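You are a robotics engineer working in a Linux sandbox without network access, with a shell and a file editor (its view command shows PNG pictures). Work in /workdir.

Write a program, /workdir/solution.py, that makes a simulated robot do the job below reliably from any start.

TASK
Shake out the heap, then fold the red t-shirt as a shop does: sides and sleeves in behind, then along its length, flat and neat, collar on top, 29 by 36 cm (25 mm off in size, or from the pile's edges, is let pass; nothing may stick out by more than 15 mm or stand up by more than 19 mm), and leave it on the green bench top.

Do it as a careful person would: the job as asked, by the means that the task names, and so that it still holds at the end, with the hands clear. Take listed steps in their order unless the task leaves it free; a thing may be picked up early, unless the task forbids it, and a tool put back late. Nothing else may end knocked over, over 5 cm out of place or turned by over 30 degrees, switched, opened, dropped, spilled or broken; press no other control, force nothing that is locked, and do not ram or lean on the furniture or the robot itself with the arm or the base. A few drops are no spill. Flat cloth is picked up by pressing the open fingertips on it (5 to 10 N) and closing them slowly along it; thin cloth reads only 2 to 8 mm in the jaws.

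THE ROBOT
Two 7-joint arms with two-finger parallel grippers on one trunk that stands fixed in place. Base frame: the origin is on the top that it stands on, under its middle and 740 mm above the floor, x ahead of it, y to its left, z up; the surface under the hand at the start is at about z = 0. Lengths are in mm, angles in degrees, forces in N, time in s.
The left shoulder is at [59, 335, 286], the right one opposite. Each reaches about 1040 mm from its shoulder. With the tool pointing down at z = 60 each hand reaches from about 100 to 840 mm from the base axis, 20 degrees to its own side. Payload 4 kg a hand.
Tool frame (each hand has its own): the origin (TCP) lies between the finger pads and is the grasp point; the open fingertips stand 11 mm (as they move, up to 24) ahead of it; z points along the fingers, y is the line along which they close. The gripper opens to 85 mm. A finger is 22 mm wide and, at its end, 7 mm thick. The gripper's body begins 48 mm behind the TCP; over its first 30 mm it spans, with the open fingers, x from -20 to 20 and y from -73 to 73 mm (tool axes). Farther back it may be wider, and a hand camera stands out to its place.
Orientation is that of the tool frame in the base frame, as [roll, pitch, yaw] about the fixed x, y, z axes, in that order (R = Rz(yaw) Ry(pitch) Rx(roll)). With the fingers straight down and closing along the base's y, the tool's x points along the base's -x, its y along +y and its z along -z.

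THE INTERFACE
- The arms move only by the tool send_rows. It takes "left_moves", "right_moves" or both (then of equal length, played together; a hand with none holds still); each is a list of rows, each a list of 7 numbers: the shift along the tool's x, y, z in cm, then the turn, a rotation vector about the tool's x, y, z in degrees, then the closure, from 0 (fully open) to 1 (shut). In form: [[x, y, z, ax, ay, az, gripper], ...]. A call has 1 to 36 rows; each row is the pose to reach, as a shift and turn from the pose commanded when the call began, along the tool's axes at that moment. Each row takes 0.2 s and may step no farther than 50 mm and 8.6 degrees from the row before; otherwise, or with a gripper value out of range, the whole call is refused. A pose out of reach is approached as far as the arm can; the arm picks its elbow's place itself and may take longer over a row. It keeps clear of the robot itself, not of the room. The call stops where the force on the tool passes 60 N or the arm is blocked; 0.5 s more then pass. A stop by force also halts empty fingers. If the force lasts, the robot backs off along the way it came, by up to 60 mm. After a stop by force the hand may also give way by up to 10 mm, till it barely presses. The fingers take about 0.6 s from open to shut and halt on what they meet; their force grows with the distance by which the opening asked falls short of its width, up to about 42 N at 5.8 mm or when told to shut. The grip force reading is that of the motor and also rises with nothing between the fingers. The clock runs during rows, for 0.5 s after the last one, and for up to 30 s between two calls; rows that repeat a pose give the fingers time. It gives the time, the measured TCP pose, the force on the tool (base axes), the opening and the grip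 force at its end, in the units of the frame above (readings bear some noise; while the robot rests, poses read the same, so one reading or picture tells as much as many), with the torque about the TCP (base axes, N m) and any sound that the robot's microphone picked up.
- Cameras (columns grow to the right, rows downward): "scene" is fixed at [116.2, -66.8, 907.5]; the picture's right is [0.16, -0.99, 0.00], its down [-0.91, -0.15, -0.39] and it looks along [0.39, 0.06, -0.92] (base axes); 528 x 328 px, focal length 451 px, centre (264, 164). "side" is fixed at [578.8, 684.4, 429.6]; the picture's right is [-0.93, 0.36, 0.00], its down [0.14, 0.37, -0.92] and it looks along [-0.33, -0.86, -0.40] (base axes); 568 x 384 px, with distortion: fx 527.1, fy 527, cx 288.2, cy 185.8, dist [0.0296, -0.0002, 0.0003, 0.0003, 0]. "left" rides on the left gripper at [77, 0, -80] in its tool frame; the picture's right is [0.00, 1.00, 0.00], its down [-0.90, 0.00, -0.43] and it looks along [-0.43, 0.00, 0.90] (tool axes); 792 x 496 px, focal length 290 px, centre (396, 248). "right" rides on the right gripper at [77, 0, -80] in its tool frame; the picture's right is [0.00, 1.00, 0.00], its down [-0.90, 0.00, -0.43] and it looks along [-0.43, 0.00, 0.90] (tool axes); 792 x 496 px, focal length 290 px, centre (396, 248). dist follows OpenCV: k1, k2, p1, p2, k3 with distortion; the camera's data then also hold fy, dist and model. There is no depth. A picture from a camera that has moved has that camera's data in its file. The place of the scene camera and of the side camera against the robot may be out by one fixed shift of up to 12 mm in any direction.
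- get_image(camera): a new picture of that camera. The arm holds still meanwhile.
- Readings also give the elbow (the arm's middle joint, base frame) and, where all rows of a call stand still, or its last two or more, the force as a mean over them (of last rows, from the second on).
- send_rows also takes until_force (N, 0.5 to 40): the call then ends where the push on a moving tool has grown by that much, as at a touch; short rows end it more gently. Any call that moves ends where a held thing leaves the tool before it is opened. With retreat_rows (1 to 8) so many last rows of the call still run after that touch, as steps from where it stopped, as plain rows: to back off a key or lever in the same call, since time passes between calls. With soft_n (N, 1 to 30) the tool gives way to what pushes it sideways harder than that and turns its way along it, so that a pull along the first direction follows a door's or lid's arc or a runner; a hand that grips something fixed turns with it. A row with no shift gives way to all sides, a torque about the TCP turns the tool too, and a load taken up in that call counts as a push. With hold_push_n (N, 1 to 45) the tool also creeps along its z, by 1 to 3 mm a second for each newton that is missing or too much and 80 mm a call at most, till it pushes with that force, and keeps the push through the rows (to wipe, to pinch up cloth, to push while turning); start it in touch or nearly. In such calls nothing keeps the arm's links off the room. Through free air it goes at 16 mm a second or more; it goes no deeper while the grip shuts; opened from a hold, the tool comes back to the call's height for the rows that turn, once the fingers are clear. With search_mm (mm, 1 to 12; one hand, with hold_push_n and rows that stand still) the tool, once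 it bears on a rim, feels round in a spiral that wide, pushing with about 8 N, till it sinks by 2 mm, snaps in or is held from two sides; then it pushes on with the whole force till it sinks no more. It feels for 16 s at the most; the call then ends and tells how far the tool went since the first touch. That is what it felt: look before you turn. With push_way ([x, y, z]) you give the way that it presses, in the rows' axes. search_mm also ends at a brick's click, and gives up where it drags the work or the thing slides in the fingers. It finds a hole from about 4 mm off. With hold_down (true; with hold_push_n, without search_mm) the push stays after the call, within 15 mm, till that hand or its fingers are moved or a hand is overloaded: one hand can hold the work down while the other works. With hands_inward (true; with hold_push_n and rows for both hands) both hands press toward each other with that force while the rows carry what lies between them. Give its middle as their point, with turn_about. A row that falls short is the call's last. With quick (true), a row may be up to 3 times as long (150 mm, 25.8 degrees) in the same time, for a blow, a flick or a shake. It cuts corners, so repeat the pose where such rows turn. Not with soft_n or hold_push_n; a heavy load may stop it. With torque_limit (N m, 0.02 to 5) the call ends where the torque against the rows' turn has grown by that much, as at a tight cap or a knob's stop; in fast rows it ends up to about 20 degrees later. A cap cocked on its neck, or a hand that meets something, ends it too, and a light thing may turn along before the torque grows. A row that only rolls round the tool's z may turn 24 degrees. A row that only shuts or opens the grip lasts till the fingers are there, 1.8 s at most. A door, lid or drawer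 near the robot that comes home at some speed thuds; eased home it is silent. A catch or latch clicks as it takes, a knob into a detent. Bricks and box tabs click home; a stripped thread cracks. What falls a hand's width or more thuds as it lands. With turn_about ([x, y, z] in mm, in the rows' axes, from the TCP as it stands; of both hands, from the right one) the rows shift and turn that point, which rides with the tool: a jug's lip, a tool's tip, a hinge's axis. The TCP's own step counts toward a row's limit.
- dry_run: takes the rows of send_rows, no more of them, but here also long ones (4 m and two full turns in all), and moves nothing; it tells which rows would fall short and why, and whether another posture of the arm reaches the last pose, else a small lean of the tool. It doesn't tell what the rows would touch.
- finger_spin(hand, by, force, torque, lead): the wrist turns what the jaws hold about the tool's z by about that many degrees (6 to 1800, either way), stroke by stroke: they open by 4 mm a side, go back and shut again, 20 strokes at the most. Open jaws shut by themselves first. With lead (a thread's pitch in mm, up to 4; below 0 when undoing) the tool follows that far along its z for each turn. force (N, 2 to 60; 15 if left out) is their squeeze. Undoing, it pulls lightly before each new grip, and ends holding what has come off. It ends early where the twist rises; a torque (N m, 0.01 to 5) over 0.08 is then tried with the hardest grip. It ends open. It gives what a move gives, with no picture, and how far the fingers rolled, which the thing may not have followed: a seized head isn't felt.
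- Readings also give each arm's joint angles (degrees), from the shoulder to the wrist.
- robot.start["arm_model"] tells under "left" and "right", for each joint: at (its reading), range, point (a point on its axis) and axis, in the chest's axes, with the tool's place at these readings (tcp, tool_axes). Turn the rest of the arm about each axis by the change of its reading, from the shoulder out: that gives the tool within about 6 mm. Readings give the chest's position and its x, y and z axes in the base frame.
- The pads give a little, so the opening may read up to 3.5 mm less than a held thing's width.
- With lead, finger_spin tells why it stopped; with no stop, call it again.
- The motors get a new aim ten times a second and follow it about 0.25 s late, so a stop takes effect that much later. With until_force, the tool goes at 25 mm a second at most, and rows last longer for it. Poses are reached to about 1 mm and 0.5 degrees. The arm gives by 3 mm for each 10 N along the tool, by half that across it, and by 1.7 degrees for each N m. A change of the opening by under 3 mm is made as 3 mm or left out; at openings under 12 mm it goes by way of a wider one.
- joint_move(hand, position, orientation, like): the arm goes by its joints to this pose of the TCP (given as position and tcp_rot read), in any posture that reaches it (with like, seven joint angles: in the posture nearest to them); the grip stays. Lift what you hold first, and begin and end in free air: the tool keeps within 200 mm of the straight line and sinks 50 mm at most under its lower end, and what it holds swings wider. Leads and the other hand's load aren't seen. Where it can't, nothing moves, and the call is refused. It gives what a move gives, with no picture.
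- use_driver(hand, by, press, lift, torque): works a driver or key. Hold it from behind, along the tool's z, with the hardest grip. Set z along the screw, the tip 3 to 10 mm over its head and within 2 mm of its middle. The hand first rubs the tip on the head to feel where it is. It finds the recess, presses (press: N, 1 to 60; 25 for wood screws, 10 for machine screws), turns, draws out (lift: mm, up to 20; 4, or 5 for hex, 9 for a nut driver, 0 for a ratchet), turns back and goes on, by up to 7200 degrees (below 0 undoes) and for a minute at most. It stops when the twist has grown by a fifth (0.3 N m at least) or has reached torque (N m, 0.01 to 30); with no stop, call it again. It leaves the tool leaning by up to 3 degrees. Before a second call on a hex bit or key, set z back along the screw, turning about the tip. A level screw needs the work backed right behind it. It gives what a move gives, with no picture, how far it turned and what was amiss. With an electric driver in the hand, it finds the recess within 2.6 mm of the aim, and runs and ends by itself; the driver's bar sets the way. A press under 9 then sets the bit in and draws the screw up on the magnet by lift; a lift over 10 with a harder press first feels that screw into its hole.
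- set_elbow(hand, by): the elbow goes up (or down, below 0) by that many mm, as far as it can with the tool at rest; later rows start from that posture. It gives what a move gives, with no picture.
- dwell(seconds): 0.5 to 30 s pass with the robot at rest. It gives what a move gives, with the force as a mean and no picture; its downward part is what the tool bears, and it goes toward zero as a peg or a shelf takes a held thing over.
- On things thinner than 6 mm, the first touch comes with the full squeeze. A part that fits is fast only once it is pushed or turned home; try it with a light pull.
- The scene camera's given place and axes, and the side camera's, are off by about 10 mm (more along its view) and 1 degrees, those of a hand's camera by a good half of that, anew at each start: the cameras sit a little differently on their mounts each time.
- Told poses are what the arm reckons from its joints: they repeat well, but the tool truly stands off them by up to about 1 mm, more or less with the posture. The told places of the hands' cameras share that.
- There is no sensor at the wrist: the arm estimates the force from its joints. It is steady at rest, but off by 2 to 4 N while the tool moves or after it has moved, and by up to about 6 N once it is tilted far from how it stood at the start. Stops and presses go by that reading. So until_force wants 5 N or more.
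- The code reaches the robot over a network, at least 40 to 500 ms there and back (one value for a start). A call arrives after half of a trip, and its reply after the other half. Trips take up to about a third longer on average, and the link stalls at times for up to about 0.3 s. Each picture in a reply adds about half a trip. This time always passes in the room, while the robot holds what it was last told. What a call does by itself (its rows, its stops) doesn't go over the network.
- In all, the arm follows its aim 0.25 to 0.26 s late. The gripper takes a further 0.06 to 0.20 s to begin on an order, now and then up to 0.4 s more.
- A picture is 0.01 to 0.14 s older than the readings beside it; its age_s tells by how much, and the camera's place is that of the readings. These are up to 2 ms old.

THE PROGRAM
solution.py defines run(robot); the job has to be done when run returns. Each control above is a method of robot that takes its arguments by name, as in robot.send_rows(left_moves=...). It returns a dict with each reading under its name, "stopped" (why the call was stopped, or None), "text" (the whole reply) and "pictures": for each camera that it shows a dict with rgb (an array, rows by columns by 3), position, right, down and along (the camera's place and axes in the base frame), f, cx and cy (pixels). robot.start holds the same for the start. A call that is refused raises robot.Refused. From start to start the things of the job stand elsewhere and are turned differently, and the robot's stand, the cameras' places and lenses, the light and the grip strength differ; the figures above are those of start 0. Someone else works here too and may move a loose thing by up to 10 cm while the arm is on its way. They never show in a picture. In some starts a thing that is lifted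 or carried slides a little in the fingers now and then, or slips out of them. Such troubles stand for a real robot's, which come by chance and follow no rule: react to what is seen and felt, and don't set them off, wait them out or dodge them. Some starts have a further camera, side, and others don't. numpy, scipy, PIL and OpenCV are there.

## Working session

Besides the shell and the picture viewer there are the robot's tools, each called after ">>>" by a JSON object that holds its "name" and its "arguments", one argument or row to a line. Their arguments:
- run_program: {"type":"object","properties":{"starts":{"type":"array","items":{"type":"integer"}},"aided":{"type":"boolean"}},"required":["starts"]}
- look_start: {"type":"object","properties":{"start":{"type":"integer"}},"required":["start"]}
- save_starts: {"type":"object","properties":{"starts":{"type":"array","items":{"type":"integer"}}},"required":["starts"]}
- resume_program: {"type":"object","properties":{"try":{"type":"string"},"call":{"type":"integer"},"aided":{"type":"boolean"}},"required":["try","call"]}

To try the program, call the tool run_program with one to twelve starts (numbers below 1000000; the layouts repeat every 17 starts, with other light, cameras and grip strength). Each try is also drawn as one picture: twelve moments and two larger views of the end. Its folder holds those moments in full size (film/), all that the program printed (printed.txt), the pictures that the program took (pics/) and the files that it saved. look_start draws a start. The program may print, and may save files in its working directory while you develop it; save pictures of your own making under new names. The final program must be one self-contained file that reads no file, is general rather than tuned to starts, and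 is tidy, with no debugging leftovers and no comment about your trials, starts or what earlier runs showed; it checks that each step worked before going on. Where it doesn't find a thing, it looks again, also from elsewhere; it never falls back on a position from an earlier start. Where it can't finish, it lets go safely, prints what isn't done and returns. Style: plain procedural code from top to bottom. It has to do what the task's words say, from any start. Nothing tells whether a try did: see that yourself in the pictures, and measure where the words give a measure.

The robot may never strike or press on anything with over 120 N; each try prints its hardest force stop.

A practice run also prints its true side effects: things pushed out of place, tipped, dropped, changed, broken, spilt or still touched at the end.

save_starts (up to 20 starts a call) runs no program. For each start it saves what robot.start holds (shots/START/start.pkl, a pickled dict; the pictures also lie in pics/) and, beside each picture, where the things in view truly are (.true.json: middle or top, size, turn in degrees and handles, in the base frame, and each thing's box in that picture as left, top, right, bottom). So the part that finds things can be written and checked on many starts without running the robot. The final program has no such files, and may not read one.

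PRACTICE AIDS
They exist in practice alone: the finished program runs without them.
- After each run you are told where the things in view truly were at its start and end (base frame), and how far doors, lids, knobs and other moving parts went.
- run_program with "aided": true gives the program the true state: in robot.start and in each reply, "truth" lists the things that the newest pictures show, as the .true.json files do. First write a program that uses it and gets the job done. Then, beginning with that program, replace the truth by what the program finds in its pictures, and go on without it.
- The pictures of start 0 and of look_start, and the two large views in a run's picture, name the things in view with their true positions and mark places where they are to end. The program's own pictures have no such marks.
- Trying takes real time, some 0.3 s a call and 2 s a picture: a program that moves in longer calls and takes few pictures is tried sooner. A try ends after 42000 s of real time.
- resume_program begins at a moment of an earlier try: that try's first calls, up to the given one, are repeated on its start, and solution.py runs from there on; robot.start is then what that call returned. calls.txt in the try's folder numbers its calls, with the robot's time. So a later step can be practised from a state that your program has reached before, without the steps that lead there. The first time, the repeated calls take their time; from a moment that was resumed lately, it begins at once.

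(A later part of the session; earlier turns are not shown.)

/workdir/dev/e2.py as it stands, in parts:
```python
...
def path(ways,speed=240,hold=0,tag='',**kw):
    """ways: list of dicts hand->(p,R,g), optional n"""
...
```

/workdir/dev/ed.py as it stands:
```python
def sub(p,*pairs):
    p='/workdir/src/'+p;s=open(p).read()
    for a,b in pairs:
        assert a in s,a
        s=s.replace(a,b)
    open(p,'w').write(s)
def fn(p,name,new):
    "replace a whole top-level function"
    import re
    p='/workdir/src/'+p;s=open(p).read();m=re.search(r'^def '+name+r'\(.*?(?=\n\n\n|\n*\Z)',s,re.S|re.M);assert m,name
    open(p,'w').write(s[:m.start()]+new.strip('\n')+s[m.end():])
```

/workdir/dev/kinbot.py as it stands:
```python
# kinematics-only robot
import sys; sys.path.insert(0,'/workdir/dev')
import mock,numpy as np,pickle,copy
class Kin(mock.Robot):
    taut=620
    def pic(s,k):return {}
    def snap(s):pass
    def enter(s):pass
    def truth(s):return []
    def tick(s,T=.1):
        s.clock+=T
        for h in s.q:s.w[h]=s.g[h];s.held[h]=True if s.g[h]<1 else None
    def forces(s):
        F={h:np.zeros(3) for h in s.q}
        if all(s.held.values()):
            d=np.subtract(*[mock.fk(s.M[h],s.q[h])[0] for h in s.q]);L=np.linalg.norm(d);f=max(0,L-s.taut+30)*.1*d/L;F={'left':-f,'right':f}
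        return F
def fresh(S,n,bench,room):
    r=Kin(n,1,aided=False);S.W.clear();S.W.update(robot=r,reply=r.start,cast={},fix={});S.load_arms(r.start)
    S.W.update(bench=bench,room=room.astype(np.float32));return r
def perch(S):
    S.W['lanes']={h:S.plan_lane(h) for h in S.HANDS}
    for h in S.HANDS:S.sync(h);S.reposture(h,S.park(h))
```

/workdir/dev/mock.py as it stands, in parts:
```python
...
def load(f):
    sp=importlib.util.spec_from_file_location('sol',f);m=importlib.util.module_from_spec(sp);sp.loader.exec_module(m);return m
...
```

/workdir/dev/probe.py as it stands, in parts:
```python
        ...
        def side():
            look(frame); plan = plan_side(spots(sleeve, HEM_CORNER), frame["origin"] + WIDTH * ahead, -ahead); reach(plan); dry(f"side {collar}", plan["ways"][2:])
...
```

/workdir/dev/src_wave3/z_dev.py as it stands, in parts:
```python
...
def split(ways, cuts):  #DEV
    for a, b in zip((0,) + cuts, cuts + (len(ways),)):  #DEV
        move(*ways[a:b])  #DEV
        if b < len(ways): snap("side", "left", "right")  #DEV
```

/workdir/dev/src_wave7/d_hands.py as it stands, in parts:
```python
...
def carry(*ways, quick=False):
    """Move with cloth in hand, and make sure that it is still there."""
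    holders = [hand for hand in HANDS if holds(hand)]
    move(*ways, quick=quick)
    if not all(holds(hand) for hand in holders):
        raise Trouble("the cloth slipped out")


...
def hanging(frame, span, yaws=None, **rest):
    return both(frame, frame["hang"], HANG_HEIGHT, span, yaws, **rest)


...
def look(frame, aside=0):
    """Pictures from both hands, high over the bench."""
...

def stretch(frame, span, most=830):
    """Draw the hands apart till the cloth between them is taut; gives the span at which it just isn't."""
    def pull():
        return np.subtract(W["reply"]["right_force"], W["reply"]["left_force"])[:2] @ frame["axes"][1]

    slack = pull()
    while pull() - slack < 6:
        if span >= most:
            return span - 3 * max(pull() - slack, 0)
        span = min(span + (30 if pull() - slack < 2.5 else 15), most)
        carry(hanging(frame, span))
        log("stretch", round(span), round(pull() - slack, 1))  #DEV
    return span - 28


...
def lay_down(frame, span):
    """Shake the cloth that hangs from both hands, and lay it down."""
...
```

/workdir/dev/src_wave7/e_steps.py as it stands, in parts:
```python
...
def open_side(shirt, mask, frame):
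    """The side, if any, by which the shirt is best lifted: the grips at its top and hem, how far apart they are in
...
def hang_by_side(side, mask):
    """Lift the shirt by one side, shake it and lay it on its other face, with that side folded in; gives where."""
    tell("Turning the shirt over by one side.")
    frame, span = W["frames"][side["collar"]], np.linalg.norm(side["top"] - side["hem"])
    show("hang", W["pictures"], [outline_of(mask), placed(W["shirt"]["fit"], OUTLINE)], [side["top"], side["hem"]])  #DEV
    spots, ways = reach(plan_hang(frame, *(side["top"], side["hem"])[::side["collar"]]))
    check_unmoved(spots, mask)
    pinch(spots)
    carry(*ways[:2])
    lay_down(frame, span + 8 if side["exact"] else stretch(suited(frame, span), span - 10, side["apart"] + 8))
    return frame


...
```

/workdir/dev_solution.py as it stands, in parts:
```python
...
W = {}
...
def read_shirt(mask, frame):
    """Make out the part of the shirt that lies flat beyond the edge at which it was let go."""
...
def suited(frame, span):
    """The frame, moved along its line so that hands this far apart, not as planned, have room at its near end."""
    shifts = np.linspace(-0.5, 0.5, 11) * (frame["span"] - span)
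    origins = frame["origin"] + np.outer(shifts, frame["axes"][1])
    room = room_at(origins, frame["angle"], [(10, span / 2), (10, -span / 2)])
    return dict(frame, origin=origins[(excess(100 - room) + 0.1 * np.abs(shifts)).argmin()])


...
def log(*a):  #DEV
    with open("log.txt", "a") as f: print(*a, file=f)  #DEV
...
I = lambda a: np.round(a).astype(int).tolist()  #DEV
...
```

View /workdir/v/a.png

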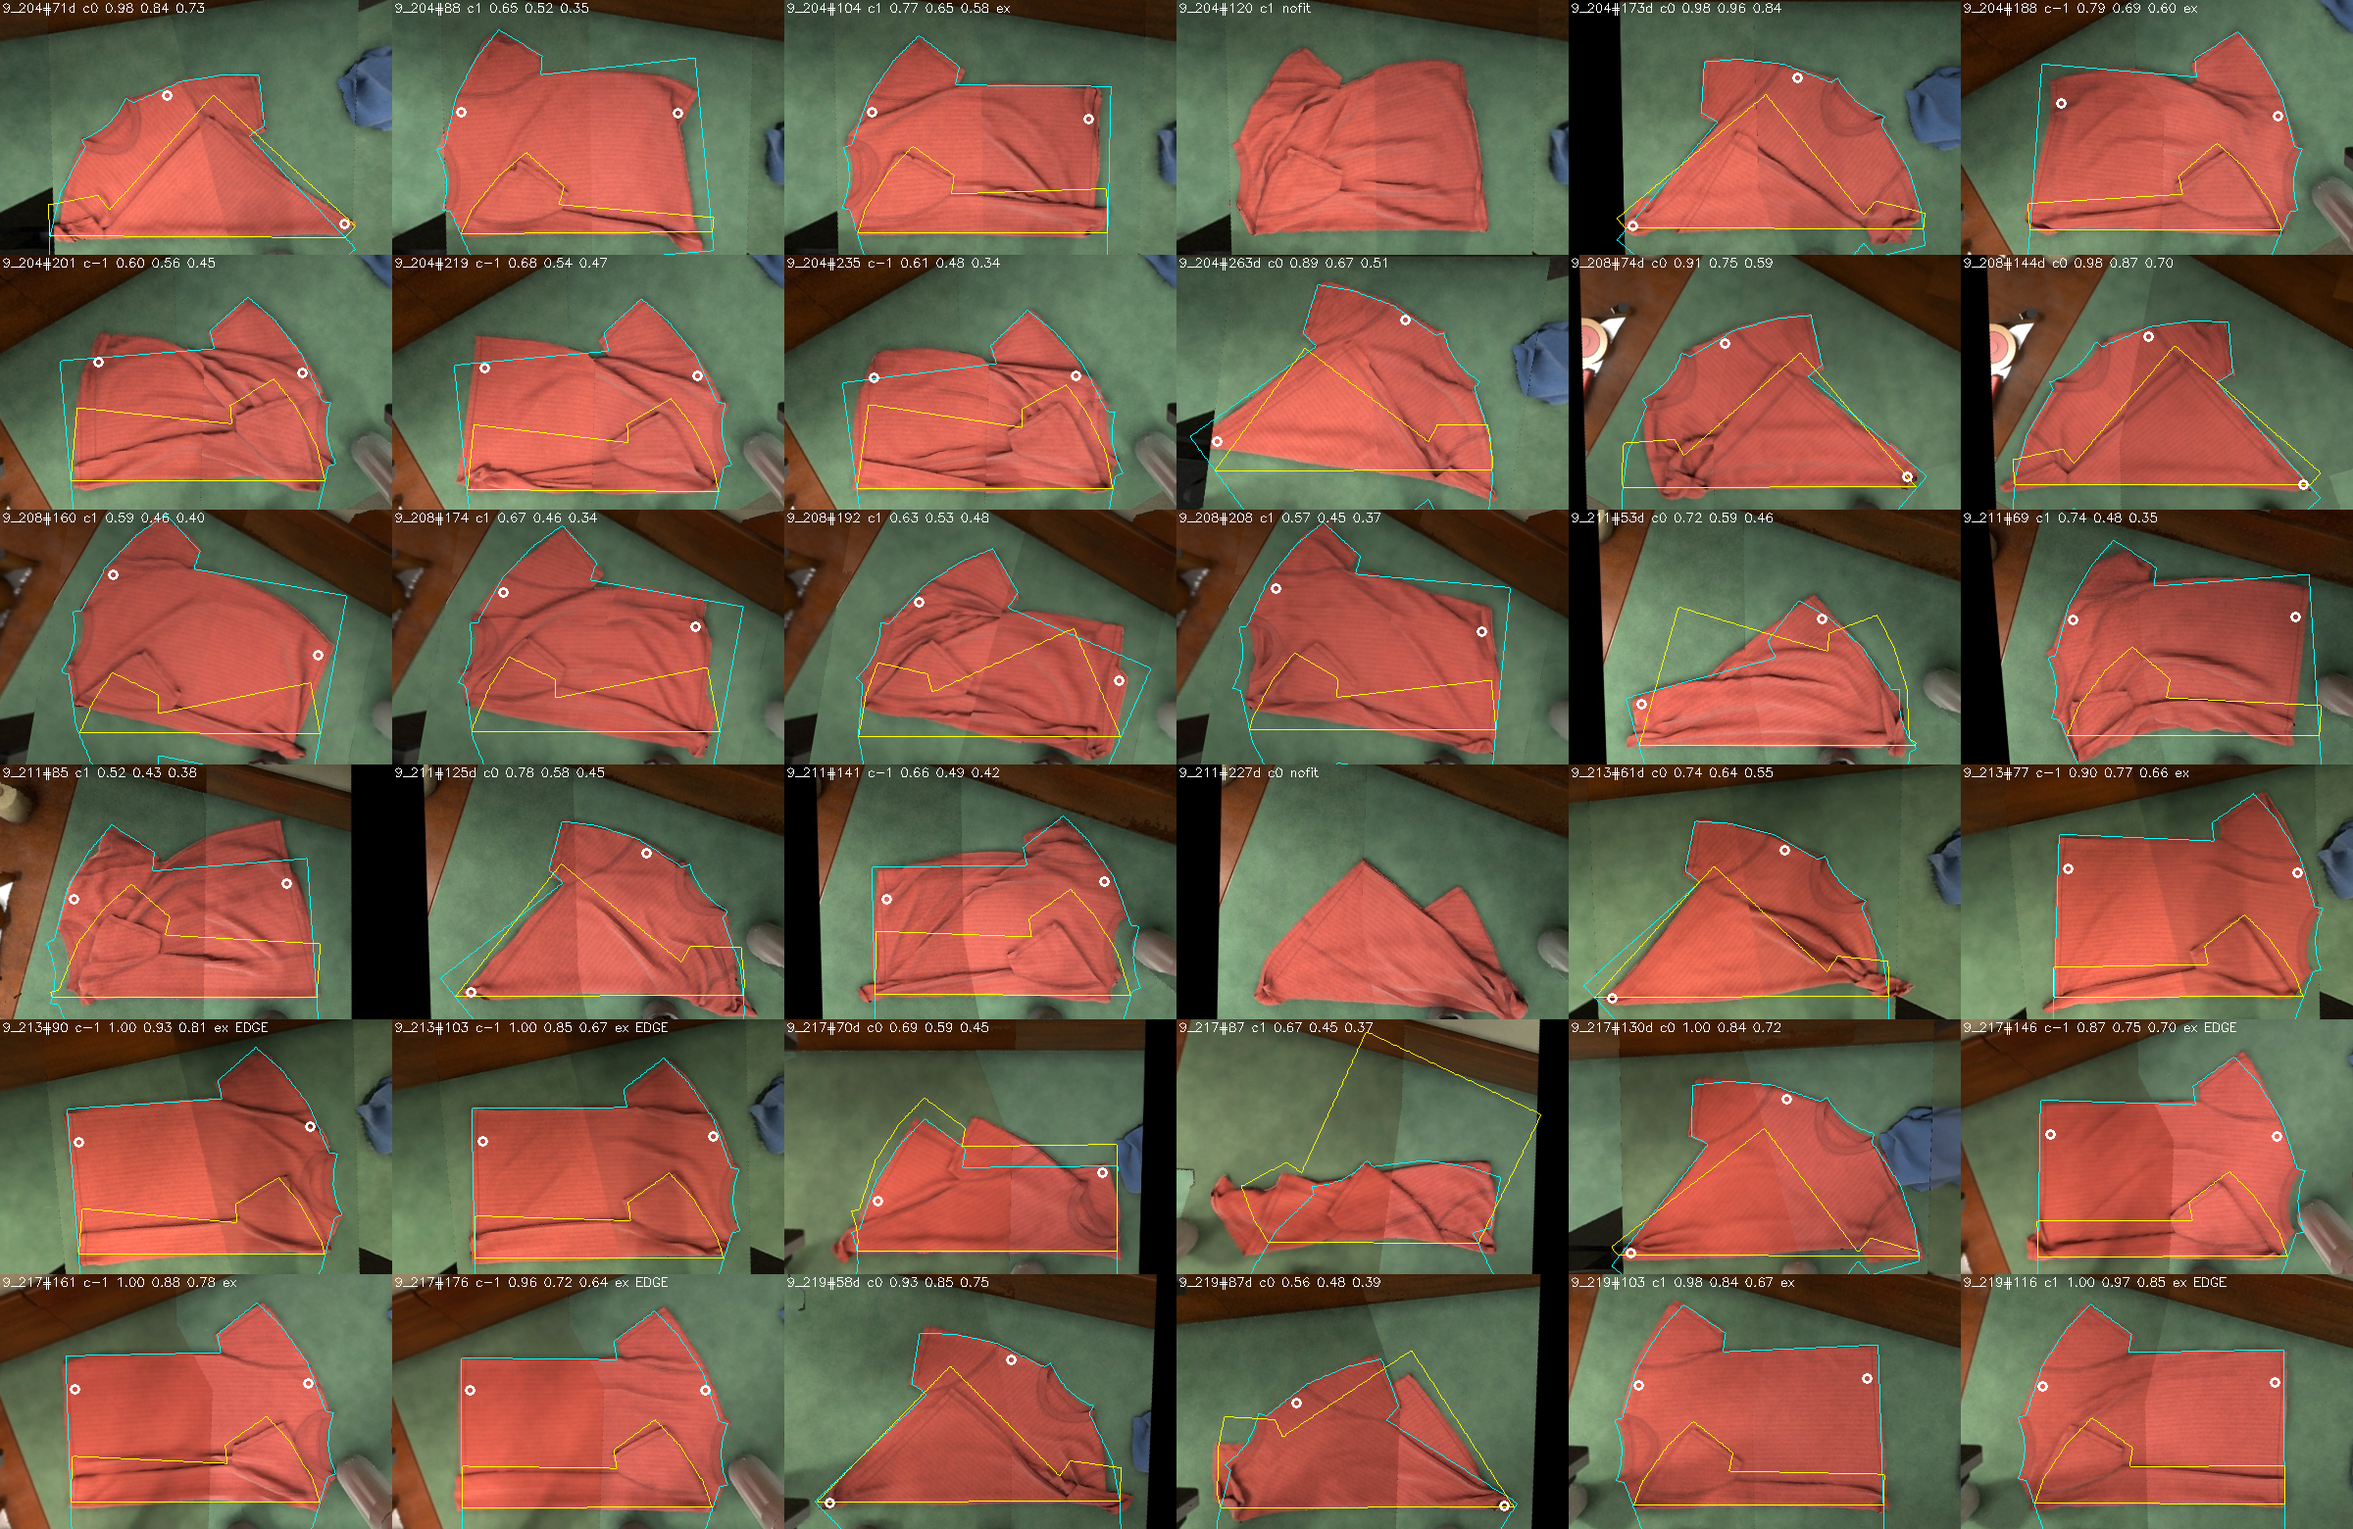

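```bash
cd /workdir && cat > /tmp/e3.py <<'EOF'
import sys; sys.path.insert(0,'/workdir/dev')
from ed import *
fn('d_hands.py','stretch','''
def stretch(frame, span, most=830):
    """Draw the hands apart till the cloth between them is taut; gives the span at which it is lightly so."""
    def pull():
        return np.subtract(W["reply"]["right_force"], W["reply"]["left_force"])[:2] @ frame["axes"][1]

    slack = pull()
    while pull() - slack < 6 and span < most:
        span = min(span + (28 if pull() - slack < 2.5 else 14), most)
        carry(hanging(frame, span))
        log("stretch", round(span), round(pull() - slack, 1))  #DEV
    return span - np.clip(4.5 * (pull() - slack - 3), 0, 30)
''')
sub('e_steps.py',
('''    lay_down(frame, span + 8 if side["exact"] else stretch(suited(frame, span), span - 10, side["apart"] + 8))''',
'''    lay_down(frame, stretch(suited(frame, span), span - 10, max(span, side["apart"]) + (40 if side["exact"] else 80)))'''))
EOF
python3 /tmp/e3.py && ./build.sh && cat > dev/rp.py <<'EOF'
# replay the hang on real states with the kinematic robot: rp.py pattern...
import sys; sys.path.insert(0,'/workdir/dev')
from dv import *
from kinbot import *
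import multiprocessing as mp,time,re
D=D+pickle.load(open('/workdir/loc/ds7.pkl','rb'))
def job(d):
    n=int(re.split('[@#]',d['name'][2:])[0])%17;m=np.unpackbits(d['mask'])[:700*1100].reshape(700,1100);out=[];t=time.time()
    S.log=lambda *a:None;r=fresh(S,n,d['bench'],d['room']);perch(S);S.shoot=lambda h:None;S.check_unmoved=lambda *a:[];S.show=lambda *a:None;S.tell=lambda *a:None
    def full(f):
        f=dict(f);f.setdefault('span',584);f.setdefault('limits',dict(zip(S.HANDS,f.get('lim',[500,500]))));return f
    S.W['frames']=d['frames'];f=d['frame'];S.W['pictures']=None
    try:
        S.look(f);sh=S.W['shirt']=S.read_shirt(m,f);side=sh and S.open_side(sh,m,f)
        if not side:return d['name']+' no side'
        r.taut=max(side['apart'],np.linalg.norm(side['top']-side['hem']))+(25 if side['exact'] else 45)
        S.log=lambda *a:out.append(' '.join(map(str,a))[:230]) if a[0] in('choose of','risk','joint_move') and (a[0]!='risk' or a[1]>8) else None
        S.hang_by_side(side,m);res='ok'
    except S.Trouble as e:res='TROUBLE '+str(e)
    return f"{d['name']} L{n} c{side['collar']} {S.I(side['top'])} {S.I(side['hem'])} {res} ({time.time()-t:.0f}s)\n"+''.join('      '+o+'\n' for o in out)
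if __name__=='__main__':
    with mp.Pool(2) as p:
        for x in p.imap(job,[d for d in D if any(re.search(a,d['name']) for a in sys.argv[1:])]):print(x.rstrip(),flush=True)
EOF
cd /tmp; time OMP_NUM_THREADS=1 python3 /workdir/dev/rp.py 9_208 9_211
```

```text
multiprocessing.pool.RemoteTraceback: 
"""
Traceback (most recent call last):
  File "/workdir/dev/rp.py", line 20, in job
    return f"{d['name']} L{n} c{side['collar']} {S.I(side['top'])} {S.I(side['hem'])} {res} ({time.time()-t:.0f}s)\n"+''.join('      '+o+'\n' for o in out)
                                ^^^^
UnboundLocalError: cannot access local variable 'side' where it is not associated with a value
"""

The above exception was the direct cause of the following exception:

Traceback (most recent call last):
  File "/workdir/dev/rp.py", line 23, in <module>
    for x in p.imap(job,[d for d in D if any(re.search(a,d['name']) for a in sys.argv[1:])]):print(x.rstrip(),flush=True)
             ~~~~~~^^^^^^^^^^^^^^^^^^^^^^^^^^^^^^^^^^^^^^^^^^^^^^^^^^^^^^^^^^^^^^^^^^^^^^^^^
UnboundLocalError: cannot access local variable 'side' where it is not associated with a value

real	0m0.746s
user	0m0.818s
sys	0m0.186s
```

```bash
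cd /workdir && ls src dev && wc -l src/* solution.py
```

```text
dev:
an1.py
base0.py
bg.sh
cloth.py
devlog.py
ds.py
ds7.py
dv.py
e2.py
e3.py
ed.py
fl.py
heaps
hm.py
jit.py
kin.py
kinbot.py
kmock.py
m0.py
m2.sh
mock.py
mont.py
motion.py
or.py
pl.py
probe.py
prof.py
rect.py
rp.py
solution_wave7.py
src_wave2
src_wave3
src_wave4
src_wave5
src_wave6
src_wave7
sum.sh
sv.py
t1.py
t10.py
t11.py
t12.py
t13.py
t14.py
t15.py
t16.py
t2.py
t20.py
t21.py
t3.py
t4.py
t5.py
t6.py
t7.py
t8.py
t9.py
u0.py
u1.py
u2.py
u3.py
u4.py
u5.py
undef.py
w6.py
wave1.py
wave2.py
wave2_solution.py
x1.py
x10.py
x2.py
x3.py
x4.py
x5.py
x6.py
x7.py
x8.py
x9.py

src:
a_motion.py
b_vision.py
c_shirt.py
d_hands.py
d_plans.py
e_steps.py
z_dev.py
   362 src/a_motion.py
   243 src/b_vision.py
   278 src/c_shirt.py
   201 src/d_hands.py
    84 src/d_plans.py
   323 src/e_steps.py
    48 src/z_dev.py
  1457 solution.py
  2996 total
```

```bash
cd /workdir && cat src/e_steps.py
```

```text
# ---------------------------------------------------------------- shaking out

def corner_again(spot, pictures):
    """With a picture from just above it, find the corner at a spot once more."""
    mask = shirt_mask(pictures, footprint=True)
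    if mask is not None:
        spots, _, sharpness = corners_of(mask)
        apart = np.linalg.norm(spots - spot, axis=1)
        k = (apart - 250 * sharpness).argmin()
        show("corner", pictures[-1:], [outline_of(mask)], [spot, spots[k]])  #DEV
        if apart[k] < 130:
            return spots[k]
    raise Trouble("the shirt is not where it was seen")


def take_heap(pictures, wanted):
    """Pinch a corner that stands out of the heap, or one of those wanted for each hand; gives the hand."""
    mask = shirt_mask(pictures, footprint=True)
    if mask is None:
        raise Trouble("the shirt is not in view")
    spots, inward, sharpness = corners_of(mask)
    merit = sharpness - np.maximum(70 - W["room"][cell_of(spots)], 0) / 100
    options = {hand: [(np.linalg.norm(spots - wanted[hand], axis=1) - 150 * merit).argmin()] if wanted
               else peaks_of(merit, 4) for hand in HANDS}
    costs = {hand: 0.1 * np.abs(np.linalg.norm(spots[picks] - W["shoulder"][hand], axis=1) - 450) - 100 * merit[picks]
             for hand, picks in options.items()}
    hand = min(HANDS, key=lambda hand: costs[hand].min())
    travel({hand: pose(at(place_of(hand), 330), lean=(0, 0), play=60), OTHER[hand]: park(OTHER[hand])})
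    choices = [{hand: (spots[k], inward[k])} for k in options[hand]]
    spots, _ = reach(plan_reach(choices, costs[hand], height=190, crosswise=10))
    pinch({hand: corner_again(spots[hand], pictures + check_unmoved(spots, mask))}, 1.0 if wanted else 3.0)
    return hand


def take_tail(holder, height):
    """Shake the shirt from one hand, draw it out along the lane, and pinch its far end with the other hand."""
    lane, hand, side = W["lanes"][holder], OTHER[holder], SIDE[holder]
    W["middle"] = lane["origin"]  #DEV
    top, end = spot_in(lane, 0, -side * 200, 850), spot_in(lane, 0, side * 420, height)
    carry({holder: pose(at(place_of(holder), max(place_of(holder)[2], 300)), play=40), hand: park(hand)},
          {holder: pose(top, azimuth(holder, top), lean=(0, 0), play=60)})
    shake(holder)
    raise_elbows(50)
    halfway = at((top + end) / 2, height + 90)
    carry({holder: pose(halfway, azimuth(holder, halfway), play=40)},
          {holder: pose(end, azimuth(holder, end), play=60), hand: perch(lane, hand, 0, -side * 170, 380, -1)})
    pictures, end = [shoot(hand)], place_of(holder)[:2]
    mask = shirt_mask(pictures)
    if mask is None:
        raise Trouble("the shirt's end is not in view")
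    spots, inward, sharpness = corners_of(mask)
    k = ((end - spots) @ lane["axes"][1] * side + 250 * sharpness).argmax()
    show("tail", pictures, [outline_of(mask)], [spots[k]])  #DEV
    line = heading(end - spots[k])
    reach(plan_reach([{hand: (spots[k], line + np.clip(wrap(inward[k] - line), -50, 50))}], [0], crosswise=10))
    pinch({hand: corner_again(spots[k], pictures + [shoot(hand)])}, 1.0)
    return np.linalg.norm(place_of(hand) - place_of(holder))


def shake_out(pictures, wanted=None):
    """Work from end to end of the shirt till it hangs by two far corners, and lay it down; gives where."""
    tell("Shaking the shirt out.")
    holder = take_heap(pictures, wanted)
    for turn, enough in list(enumerate((620, 540, 500, 0)))[bool(wanted):]:
        span = take_tail(holder, 400 if turn else 180)
        log("chord", round(span), W["reply"][holder + "_gripper_width"])  #DEV
        if span > enough and (turn or W["reply"][holder + "_gripper_width"] < 5.5):
            frame = W["diagonals"][0]
            carry(*plan_diagonal(frame, span, DIAGONALS[0])["ways"][:2])
            span = stretch(frame, span - 10)
            if span > 560 or not enough:
                frame = W["diagonals"][int(span < DIAGONALS[1] + 20)]
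                lay_down(frame, span)
                return frame
        travel(both(W["lanes"][holder], 0, 250, min(span - 60, 400), lean=(0, 0), play=60))
        move({holder: pose(place_of(holder) + [0, 0, 4], opening=70), "rows": 3})
        holder = OTHER[holder]


# ---------------------------------------------------------------- folding

def side_grips(shirt, mask, frame, side):
    """Where to take one side of the shirt by its top and by its hem. For each: the spot, the point of the shirt that
    this is, how well it is made out, and whether it lies clear of the part that fell over as the shirt was let go."""
    spots, _, sharpness = corners_of(mask)
    inner, whole = cv2.erode(mask, disc(8)), placed(shirt["fit"], OUTLINE).astype(np.float32)
    fold = np.median(depth_in(frame, shirt["near"]))

    def clearance(spot):
        return -cv2.pointPolygonTest(whole, tuple(spot - 2 * (depth_in(frame, spot) - fold) * frame["axes"][0]), True)

    def by_outline(point, margin):
        spot, seen = locate(shirt, point * [side, 1])
        return dict(spot=spot, point=point, seen=seen * inner[cell_of(spot)], clear=clearance(spot) > margin)

    def by_corner(point):
        apart = np.linalg.norm(spots - placed(shirt["fit"], point * [side, 1]), axis=1)
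        spot = spots[np.argmin(apart - 150 * sharpness)]
        near = depth_in(frame, spot) < 90
        return dict(spot=spot, point=point, seen=0, clear=near or clearance(spot) > 0, near=near)

    top, cuff, hem = by_outline(SHOULDER_GRIP, 12), by_corner(CUFF_CORNER), by_outline(HEM_GRIP, 12)
    if top["seen"] <= 0.5 or not top["clear"] and cuff["near"]:
        top = cuff
    elif not top["clear"]:
        farther = [by_outline(point, 25) for point in np.linspace(SLEEVE_ROOT, CUFF_CORNER, 4)]
        top = next((grip for grip in farther if grip["clear"] and grip["seen"] > 0.5), top)
    return top, hem if hem["seen"] > 0.5 and hem["clear"] else by_corner(HEM_CORNER), cuff["spot"]


def open_side(shirt, mask, frame):
    """The side, if any, by which the shirt is best lifted: the grips at its top and hem, how far apart they are in
    the cloth, where the collar will then lie, and whether they are on the line of the fold."""
    options = []
    for side in (1, -1):
        top, hem, cuff = side_grips(shirt, mask, frame, side)
        line, clear = hem["spot"] - top["spot"], top["clear"] and hem["clear"]
        turn = abs(wrap(W["frames"][-side]["angle"] + 90 - heading(line * side)))
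        exact = top["point"] is SHOULDER_GRIP and hem["point"] is HEM_GRIP and clear and shirt["share"] > 0.75
        log("side", side, round(top["seen"], 2), round(hem["seen"], 2), top["point"], top["clear"], hem["clear"], "turn", round(turn))  #DEV
        if np.linalg.norm(line) > 300 and turn < 125 and (not frame["collar"] or clear and top["seen"]):
            options.append(dict(top=top["spot"], hem=hem["spot"], cuff=cuff, collar=-side, exact=exact,
                                apart=np.linalg.norm(top["point"] - hem["point"]),
                                merit=top["seen"] + hem["seen"] + clear - turn / 150))
    return max(options, key=lambda option: option["merit"], default=None)


def hang_by_side(side, mask):
    """Lift the shirt by one side, shake it and lay it on its other face, with that side folded in; gives where."""
    tell("Turning the shirt over by one side.")
    frame, span = W["frames"][side["collar"]], np.linalg.norm(side["top"] - side["hem"])
    show("hang", W["pictures"], [outline_of(mask), placed(W["shirt"]["fit"], OUTLINE)], [side["top"], side["hem"]])  #DEV
    spots, ways = reach(plan_hang(frame, *(side["top"], side["hem"])[::side["collar"]]))
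    check_unmoved(spots, mask)
    pinch(spots)
    carry(*ways[:2])
    lay_down(frame, stretch(suited(frame, span), span - 10, max(span, side["apart"]) + (40 if side["exact"] else 80)))
    return frame


def folded_edge(shirt, mask, frame, leeway):
    """If one side lies folded in as it should and the other sleeve isn't caught under the body: which side is still
    open, the two ends of the folded edge, and how much nearer to the middle it is than half the width."""
    fit = shirt["fit"]
    side = np.sign(direction(fit[0]) @ frame["axes"][0])
    across, down = ((shirt["near"] - fit[1:]) @ axes_of(fit[0]).T).T
    middle = (down > 90) & (down < LENGTH - 40)
    if middle.sum() < 70:
        return None
    edge = np.polyfit(down[middle], across[middle], 1)
    ends = np.array([(np.polyval(edge, d), d) for d in (SHOULDER_GRIP[1], HEM_GRIP[1])])
    off, bow = ends[:, 0] * side + WIDTH / 2, np.abs(across - np.polyval(edge, down))[middle].max()
    sleeve = mask[cell_of(placed(fit, [side * (254 - 3 * leeway), 170]))]
    log("edge", I(off), "bow", round(bow), "share", round(shirt["share"], 2), "M", 135 + max([x for x in range(150, 380, 2) if mask[cell_of(placed(fit, [side * x, 170]))]], default=0))  #DEV
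    if not sleeve or shirt["share"] < 0.8 or max(np.abs(off - 4).max(), np.ptp(off), 1.5 * bow) > 22 + leeway:
        return None
    return side, placed(fit, ends), off.mean()


def fold_side(shirt, edge, mask):
    """Fold the open side and its sleeve in, parallel to the folded one."""
    tell("Folding the other side in.")
    side, ends, off = edge
    way = direction(heading(ends[1] - ends[0]) + 90 * side)
    sleeve = np.linspace(*[locate(shirt, point * [side, 1])[0] for point in (SLEEVE_ROOT, CUFF_CORNER)], 40)
    free = (mask[cell_of(sleeve - 16 * way)] > 0) & (sleeve @ W["bench"]["axes"][0] < W["bench"]["wall"] - 45)
    spots = np.array([sleeve[np.nonzero(free)[0].max(initial=0)], locate(shirt, HEM_CORNER * [side, 1])[0]])
    show("fold", W["pictures"], [outline_of(mask), placed(shirt["fit"], OUTLINE)], spots)  #DEV
    spots, ways = reach(plan_side(spots, ends[0] - way * (WIDTH - 4 - off / 3), way))
    check_unmoved(spots, mask)
    pinch(spots, 0, way)
    carry(*ways[:3])
    move(*ways[3:])


def measure(mask, toward):
    """The box round the folded shirt: its axes (the first one nearest to toward), the outline in them, its bounds."""
    points = spaced(outline_of(mask), 4.0)[0]
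    angles = heading(toward) + np.arange(-20, 20, 0.25)
    angle = min(angles, key=lambda a: np.prod(np.diff(np.percentile(points @ axes_of(a).T, [6, 94], axis=0), axis=0)))
    points = points @ axes_of(angle).T
    return axes_of(angle), points, np.percentile(points, [6, 94], axis=0)


def is_neat(mask, down, length, leeway):
    """Whether the folded shirt has about this length and the right width, with nothing sticking out at its sides."""
    _, points, (low, high) = measure(mask, down)
    out = max(low[1] - points[:, 1].min(), points[:, 1].max() - high[1])
    tell(f"The fold measures {np.ptp(points[:, 0]):.0f} by {high[1] - low[1]:.0f} mm; it juts out by {out:.0f} mm.")
    log("strip" if length > 500 else "pile", I((np.ptp(points[:, 0]), high[1] - low[1])), I(low - points.min(0)), I(points.max(0) - high), "widths", [round(np.ptp(np.r_[0, np.diff(points[np.abs(points[:, 0] - high[0] + a) < 12, 1]).cumsum()])) for a in range(int(high[0] - low[0]) - 70, 0, -70)])  #DEV
    return max(abs(np.ptp(points[:, 0]) - length) - 24, abs(high[1] - low[1] - WIDTH) - 22, out - 14) < leeway


def pat(hands, spots, low, slant=0):
    """Press the open fingertips down on two spots, if the arms are free to; they come down on this slant."""
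    ways, risk, _ = ease([{hand: pose(at(spot + shift, height)) for hand, spot in zip(hands, spots)}
                          for shift, height in ((-slant, 60), (0, low), (0, 60))])
    log("pat", I(spots), round(risk))  #DEV
    if risk < MOST_RISK / 2:
        move(*ways)


def fold_length(mask, down):
    """Roll the collar end over till the shoulders lie on the hem, and pat the pile flat."""
    tell("Folding the shirt along its length.")
    axes, points, (low, high) = measure(mask, down)
    shoulders, waist = [points[np.abs(points[:, 0] - along) < 25, 1] for along in (low[0] + 80, high[0] - 60)]
    lanes = shoulders.min() + INSET, shoulders.max() - INSET
    tops = np.array([(points[np.abs(points[:, 1] - lane) < 8, 0].min(), lane) for lane in lanes])
    hem = np.array([high[0], (waist.min() + waist.max()) / 2])
    ends = hem + (tops - tops.mean(0)) * [-1, 1]
    show("fold", W["pictures"], [outline_of(mask)], np.vstack([tops, ends]) @ axes)  #DEV
    spots, ways = reach(plan_length(tops @ axes, ends @ axes, axes[0]))
    check_unmoved(spots, mask)
    pinch(spots, -1.0, axes[0])
    carry(*ways[:3])
    move(*ways[3:])
    for pair in PATS:
        pat(spots, (hem + pair) @ axes, 8, 25 * axes[0] * (pair[0, 0] > -50))
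    for pair in PATS:
        pat(spots, (hem + pair) @ axes, 3)


# ---------------------------------------------------------------- the job

def find_shirt(pictures, frame):
    """The shirt's mask and the pictures that show it, from farther to either side if need be."""
    for aside in (300, -300, None):
        mask = shirt_mask(pictures)
        if mask is not None:
            return mask, pictures
        if aside:
            pictures = look(frame, aside)
    raise Trouble("the shirt is not in view")


def take_step(job, mask, pictures, leeway):
    """Do what the shirt's state calls for.

    The job notes where the shirt was laid, how often it is folded, how sure it is that its front is up, whether it
    was last held on the line of the fold, and how often it was hung up or could not be handled.
    """
    frame, handy = job["frame"], job["stuck"] < 2
    if job["folds"] and handy and is_neat(mask, job["down"], LENGTH, 8 + leeway):
        job["folds"] = 2
        return fold_length(mask, job["down"])
    if job["folds"]:
        tell("The fold is untidy; beginning anew.")
        frame["cost"] *= 1.5
    shirt = read_shirt(mask, frame) if job["laid"] and handy and job["hangs"] < 7 else None
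    W["shirt"] = shirt  #DEV
    job["folds"], wanted = 0, None
    if shirt:
        edge, band = folded_edge(shirt, mask, frame, leeway / 2), neckline(shirt, pictures)
        if edge and band is None:
            band = neckline(shirt, look(frame, (shirt["fit"][1:] - frame["origin"]) @ frame["axes"][1] / 2))
        front = job["front"] + (0.001 if band is None else band)
        log("front", round(front, 3))  #DEV
        if edge and front < 0 and job["stuck"] < 1 and (job["exact"] or leeway > 10):
            job.update(folds=1, down=direction(shirt["fit"][0] + 90))
            return fold_side(shirt, edge, mask)
        side = open_side(shirt, mask, frame)
        if side and W["frames"][side["collar"]]["cost"] < W["frames"][-side["collar"]]["cost"] + 50 + 3 * leeway:
            job.update(frame=hang_by_side(side, mask), hangs=job["hangs"] + 2 - side["exact"], exact=side["exact"],
                       front=0 if band is None else -np.clip(front, -0.02, 0.02) / 2)
            return None
        wanted = side and dict(zip(HANDS[::side["collar"]], (side["hem"], side["cuff"])))
    show("no fit", pictures, [outline_of(mask)])  #DEV
    job.update(laid=False, exact=False, hangs=0, front=0)
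    job.update(frame=shake_out(pictures, wanted), laid=True)


def fold_shirt(pictures):
    """Look and take a step till the shirt is folded; gives what is still amiss.

    An untidy fold is begun anew while there is time for that; later, a round is carried through as it comes.
    """
    job = dict(frame=W["diagonals"][0], laid=False, exact=False, folds=0, down=np.zeros(2), front=0, hangs=0, stuck=0)
    if hasattr(type(W["robot"]), "preset") and (preset := W["robot"].preset(W)): job.update(frame=preset, laid=True, exact=True); pictures = None  #DEV
    while job["stuck"] < 5:
        overtime, frame = W["reply"]["clock"] - PATIENCE, job["frame"]
        try:
            if W["reply"]["clock"] > DEV_CLOCK and not job["folds"]: break  #DEV
            aside = 175 * job["down"] @ frame["axes"][1] if job["folds"] == 2 else 0
            mask, pictures = find_shirt(pictures or look(frame, aside), frame)
            W["pictures"] = pictures; snap("side", "scene") if job["laid"] else None; log("=====", {k: job[k] for k in ("folds", "hangs", "stuck")}, W["reply"]["clock"]); show(f"folds {job['folds']}", pictures, [outline_of(mask)]) if job["folds"] == 2 else None  #DEV
            if job["folds"] == 2 and np.ptp(outline_of(mask) @ job["down"]) < 450:
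                pile = shirt_mask(pictures, footprint=True, height=8.0)
                trials(pile, job)  #DEV
                if pile is not None and is_neat(pile, job["down"], PILE_LENGTH, 0):
                    return None
                if overtime > 0:
                    break
                if DEV_ONCE: break  #DEV
            if overtime > PATIENCE / 3 and not job["folds"]:
                break
            take_step(job, mask, pictures, np.clip(overtime / 12, 0, 25))
            job["stuck"] = 0
        except (Trouble, W["robot"].Refused) as trouble:
            tell(f"Trouble: {trouble}; letting go and looking again.")
            log("TROUBLE", trouble)  #DEV
            job["stuck"] += 1 if isinstance(trouble, OutOfReach) else 0.5
            let_go()
        pictures = None
    return ("the shirt is not folded", "the shirt is not folded along its length",
            "the folded shirt is not as neat as asked")[job["folds"]]


def run(robot):
    W.clear()
    W.update(robot=robot, reply=robot.start, cast={}, fix={})
    load_arms(robot.start)
    try:
        pictures = survey()
        W["lanes"] = {hand: plan_lane(hand) for hand in HANDS}
        W["frames"] = {collar: plan_frame(collar) for collar in (1, -1)}
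        W["diagonals"] = [plan_frame(0, span) for span in DIAGONALS]
        amiss = fold_shirt(pictures)
    except (Trouble, robot.Refused) as trouble:
        amiss = f"the shirt is not folded ({trouble})"
    print(f"Not done: {amiss}." if amiss else "The shirt is shaken out and folded.")
```

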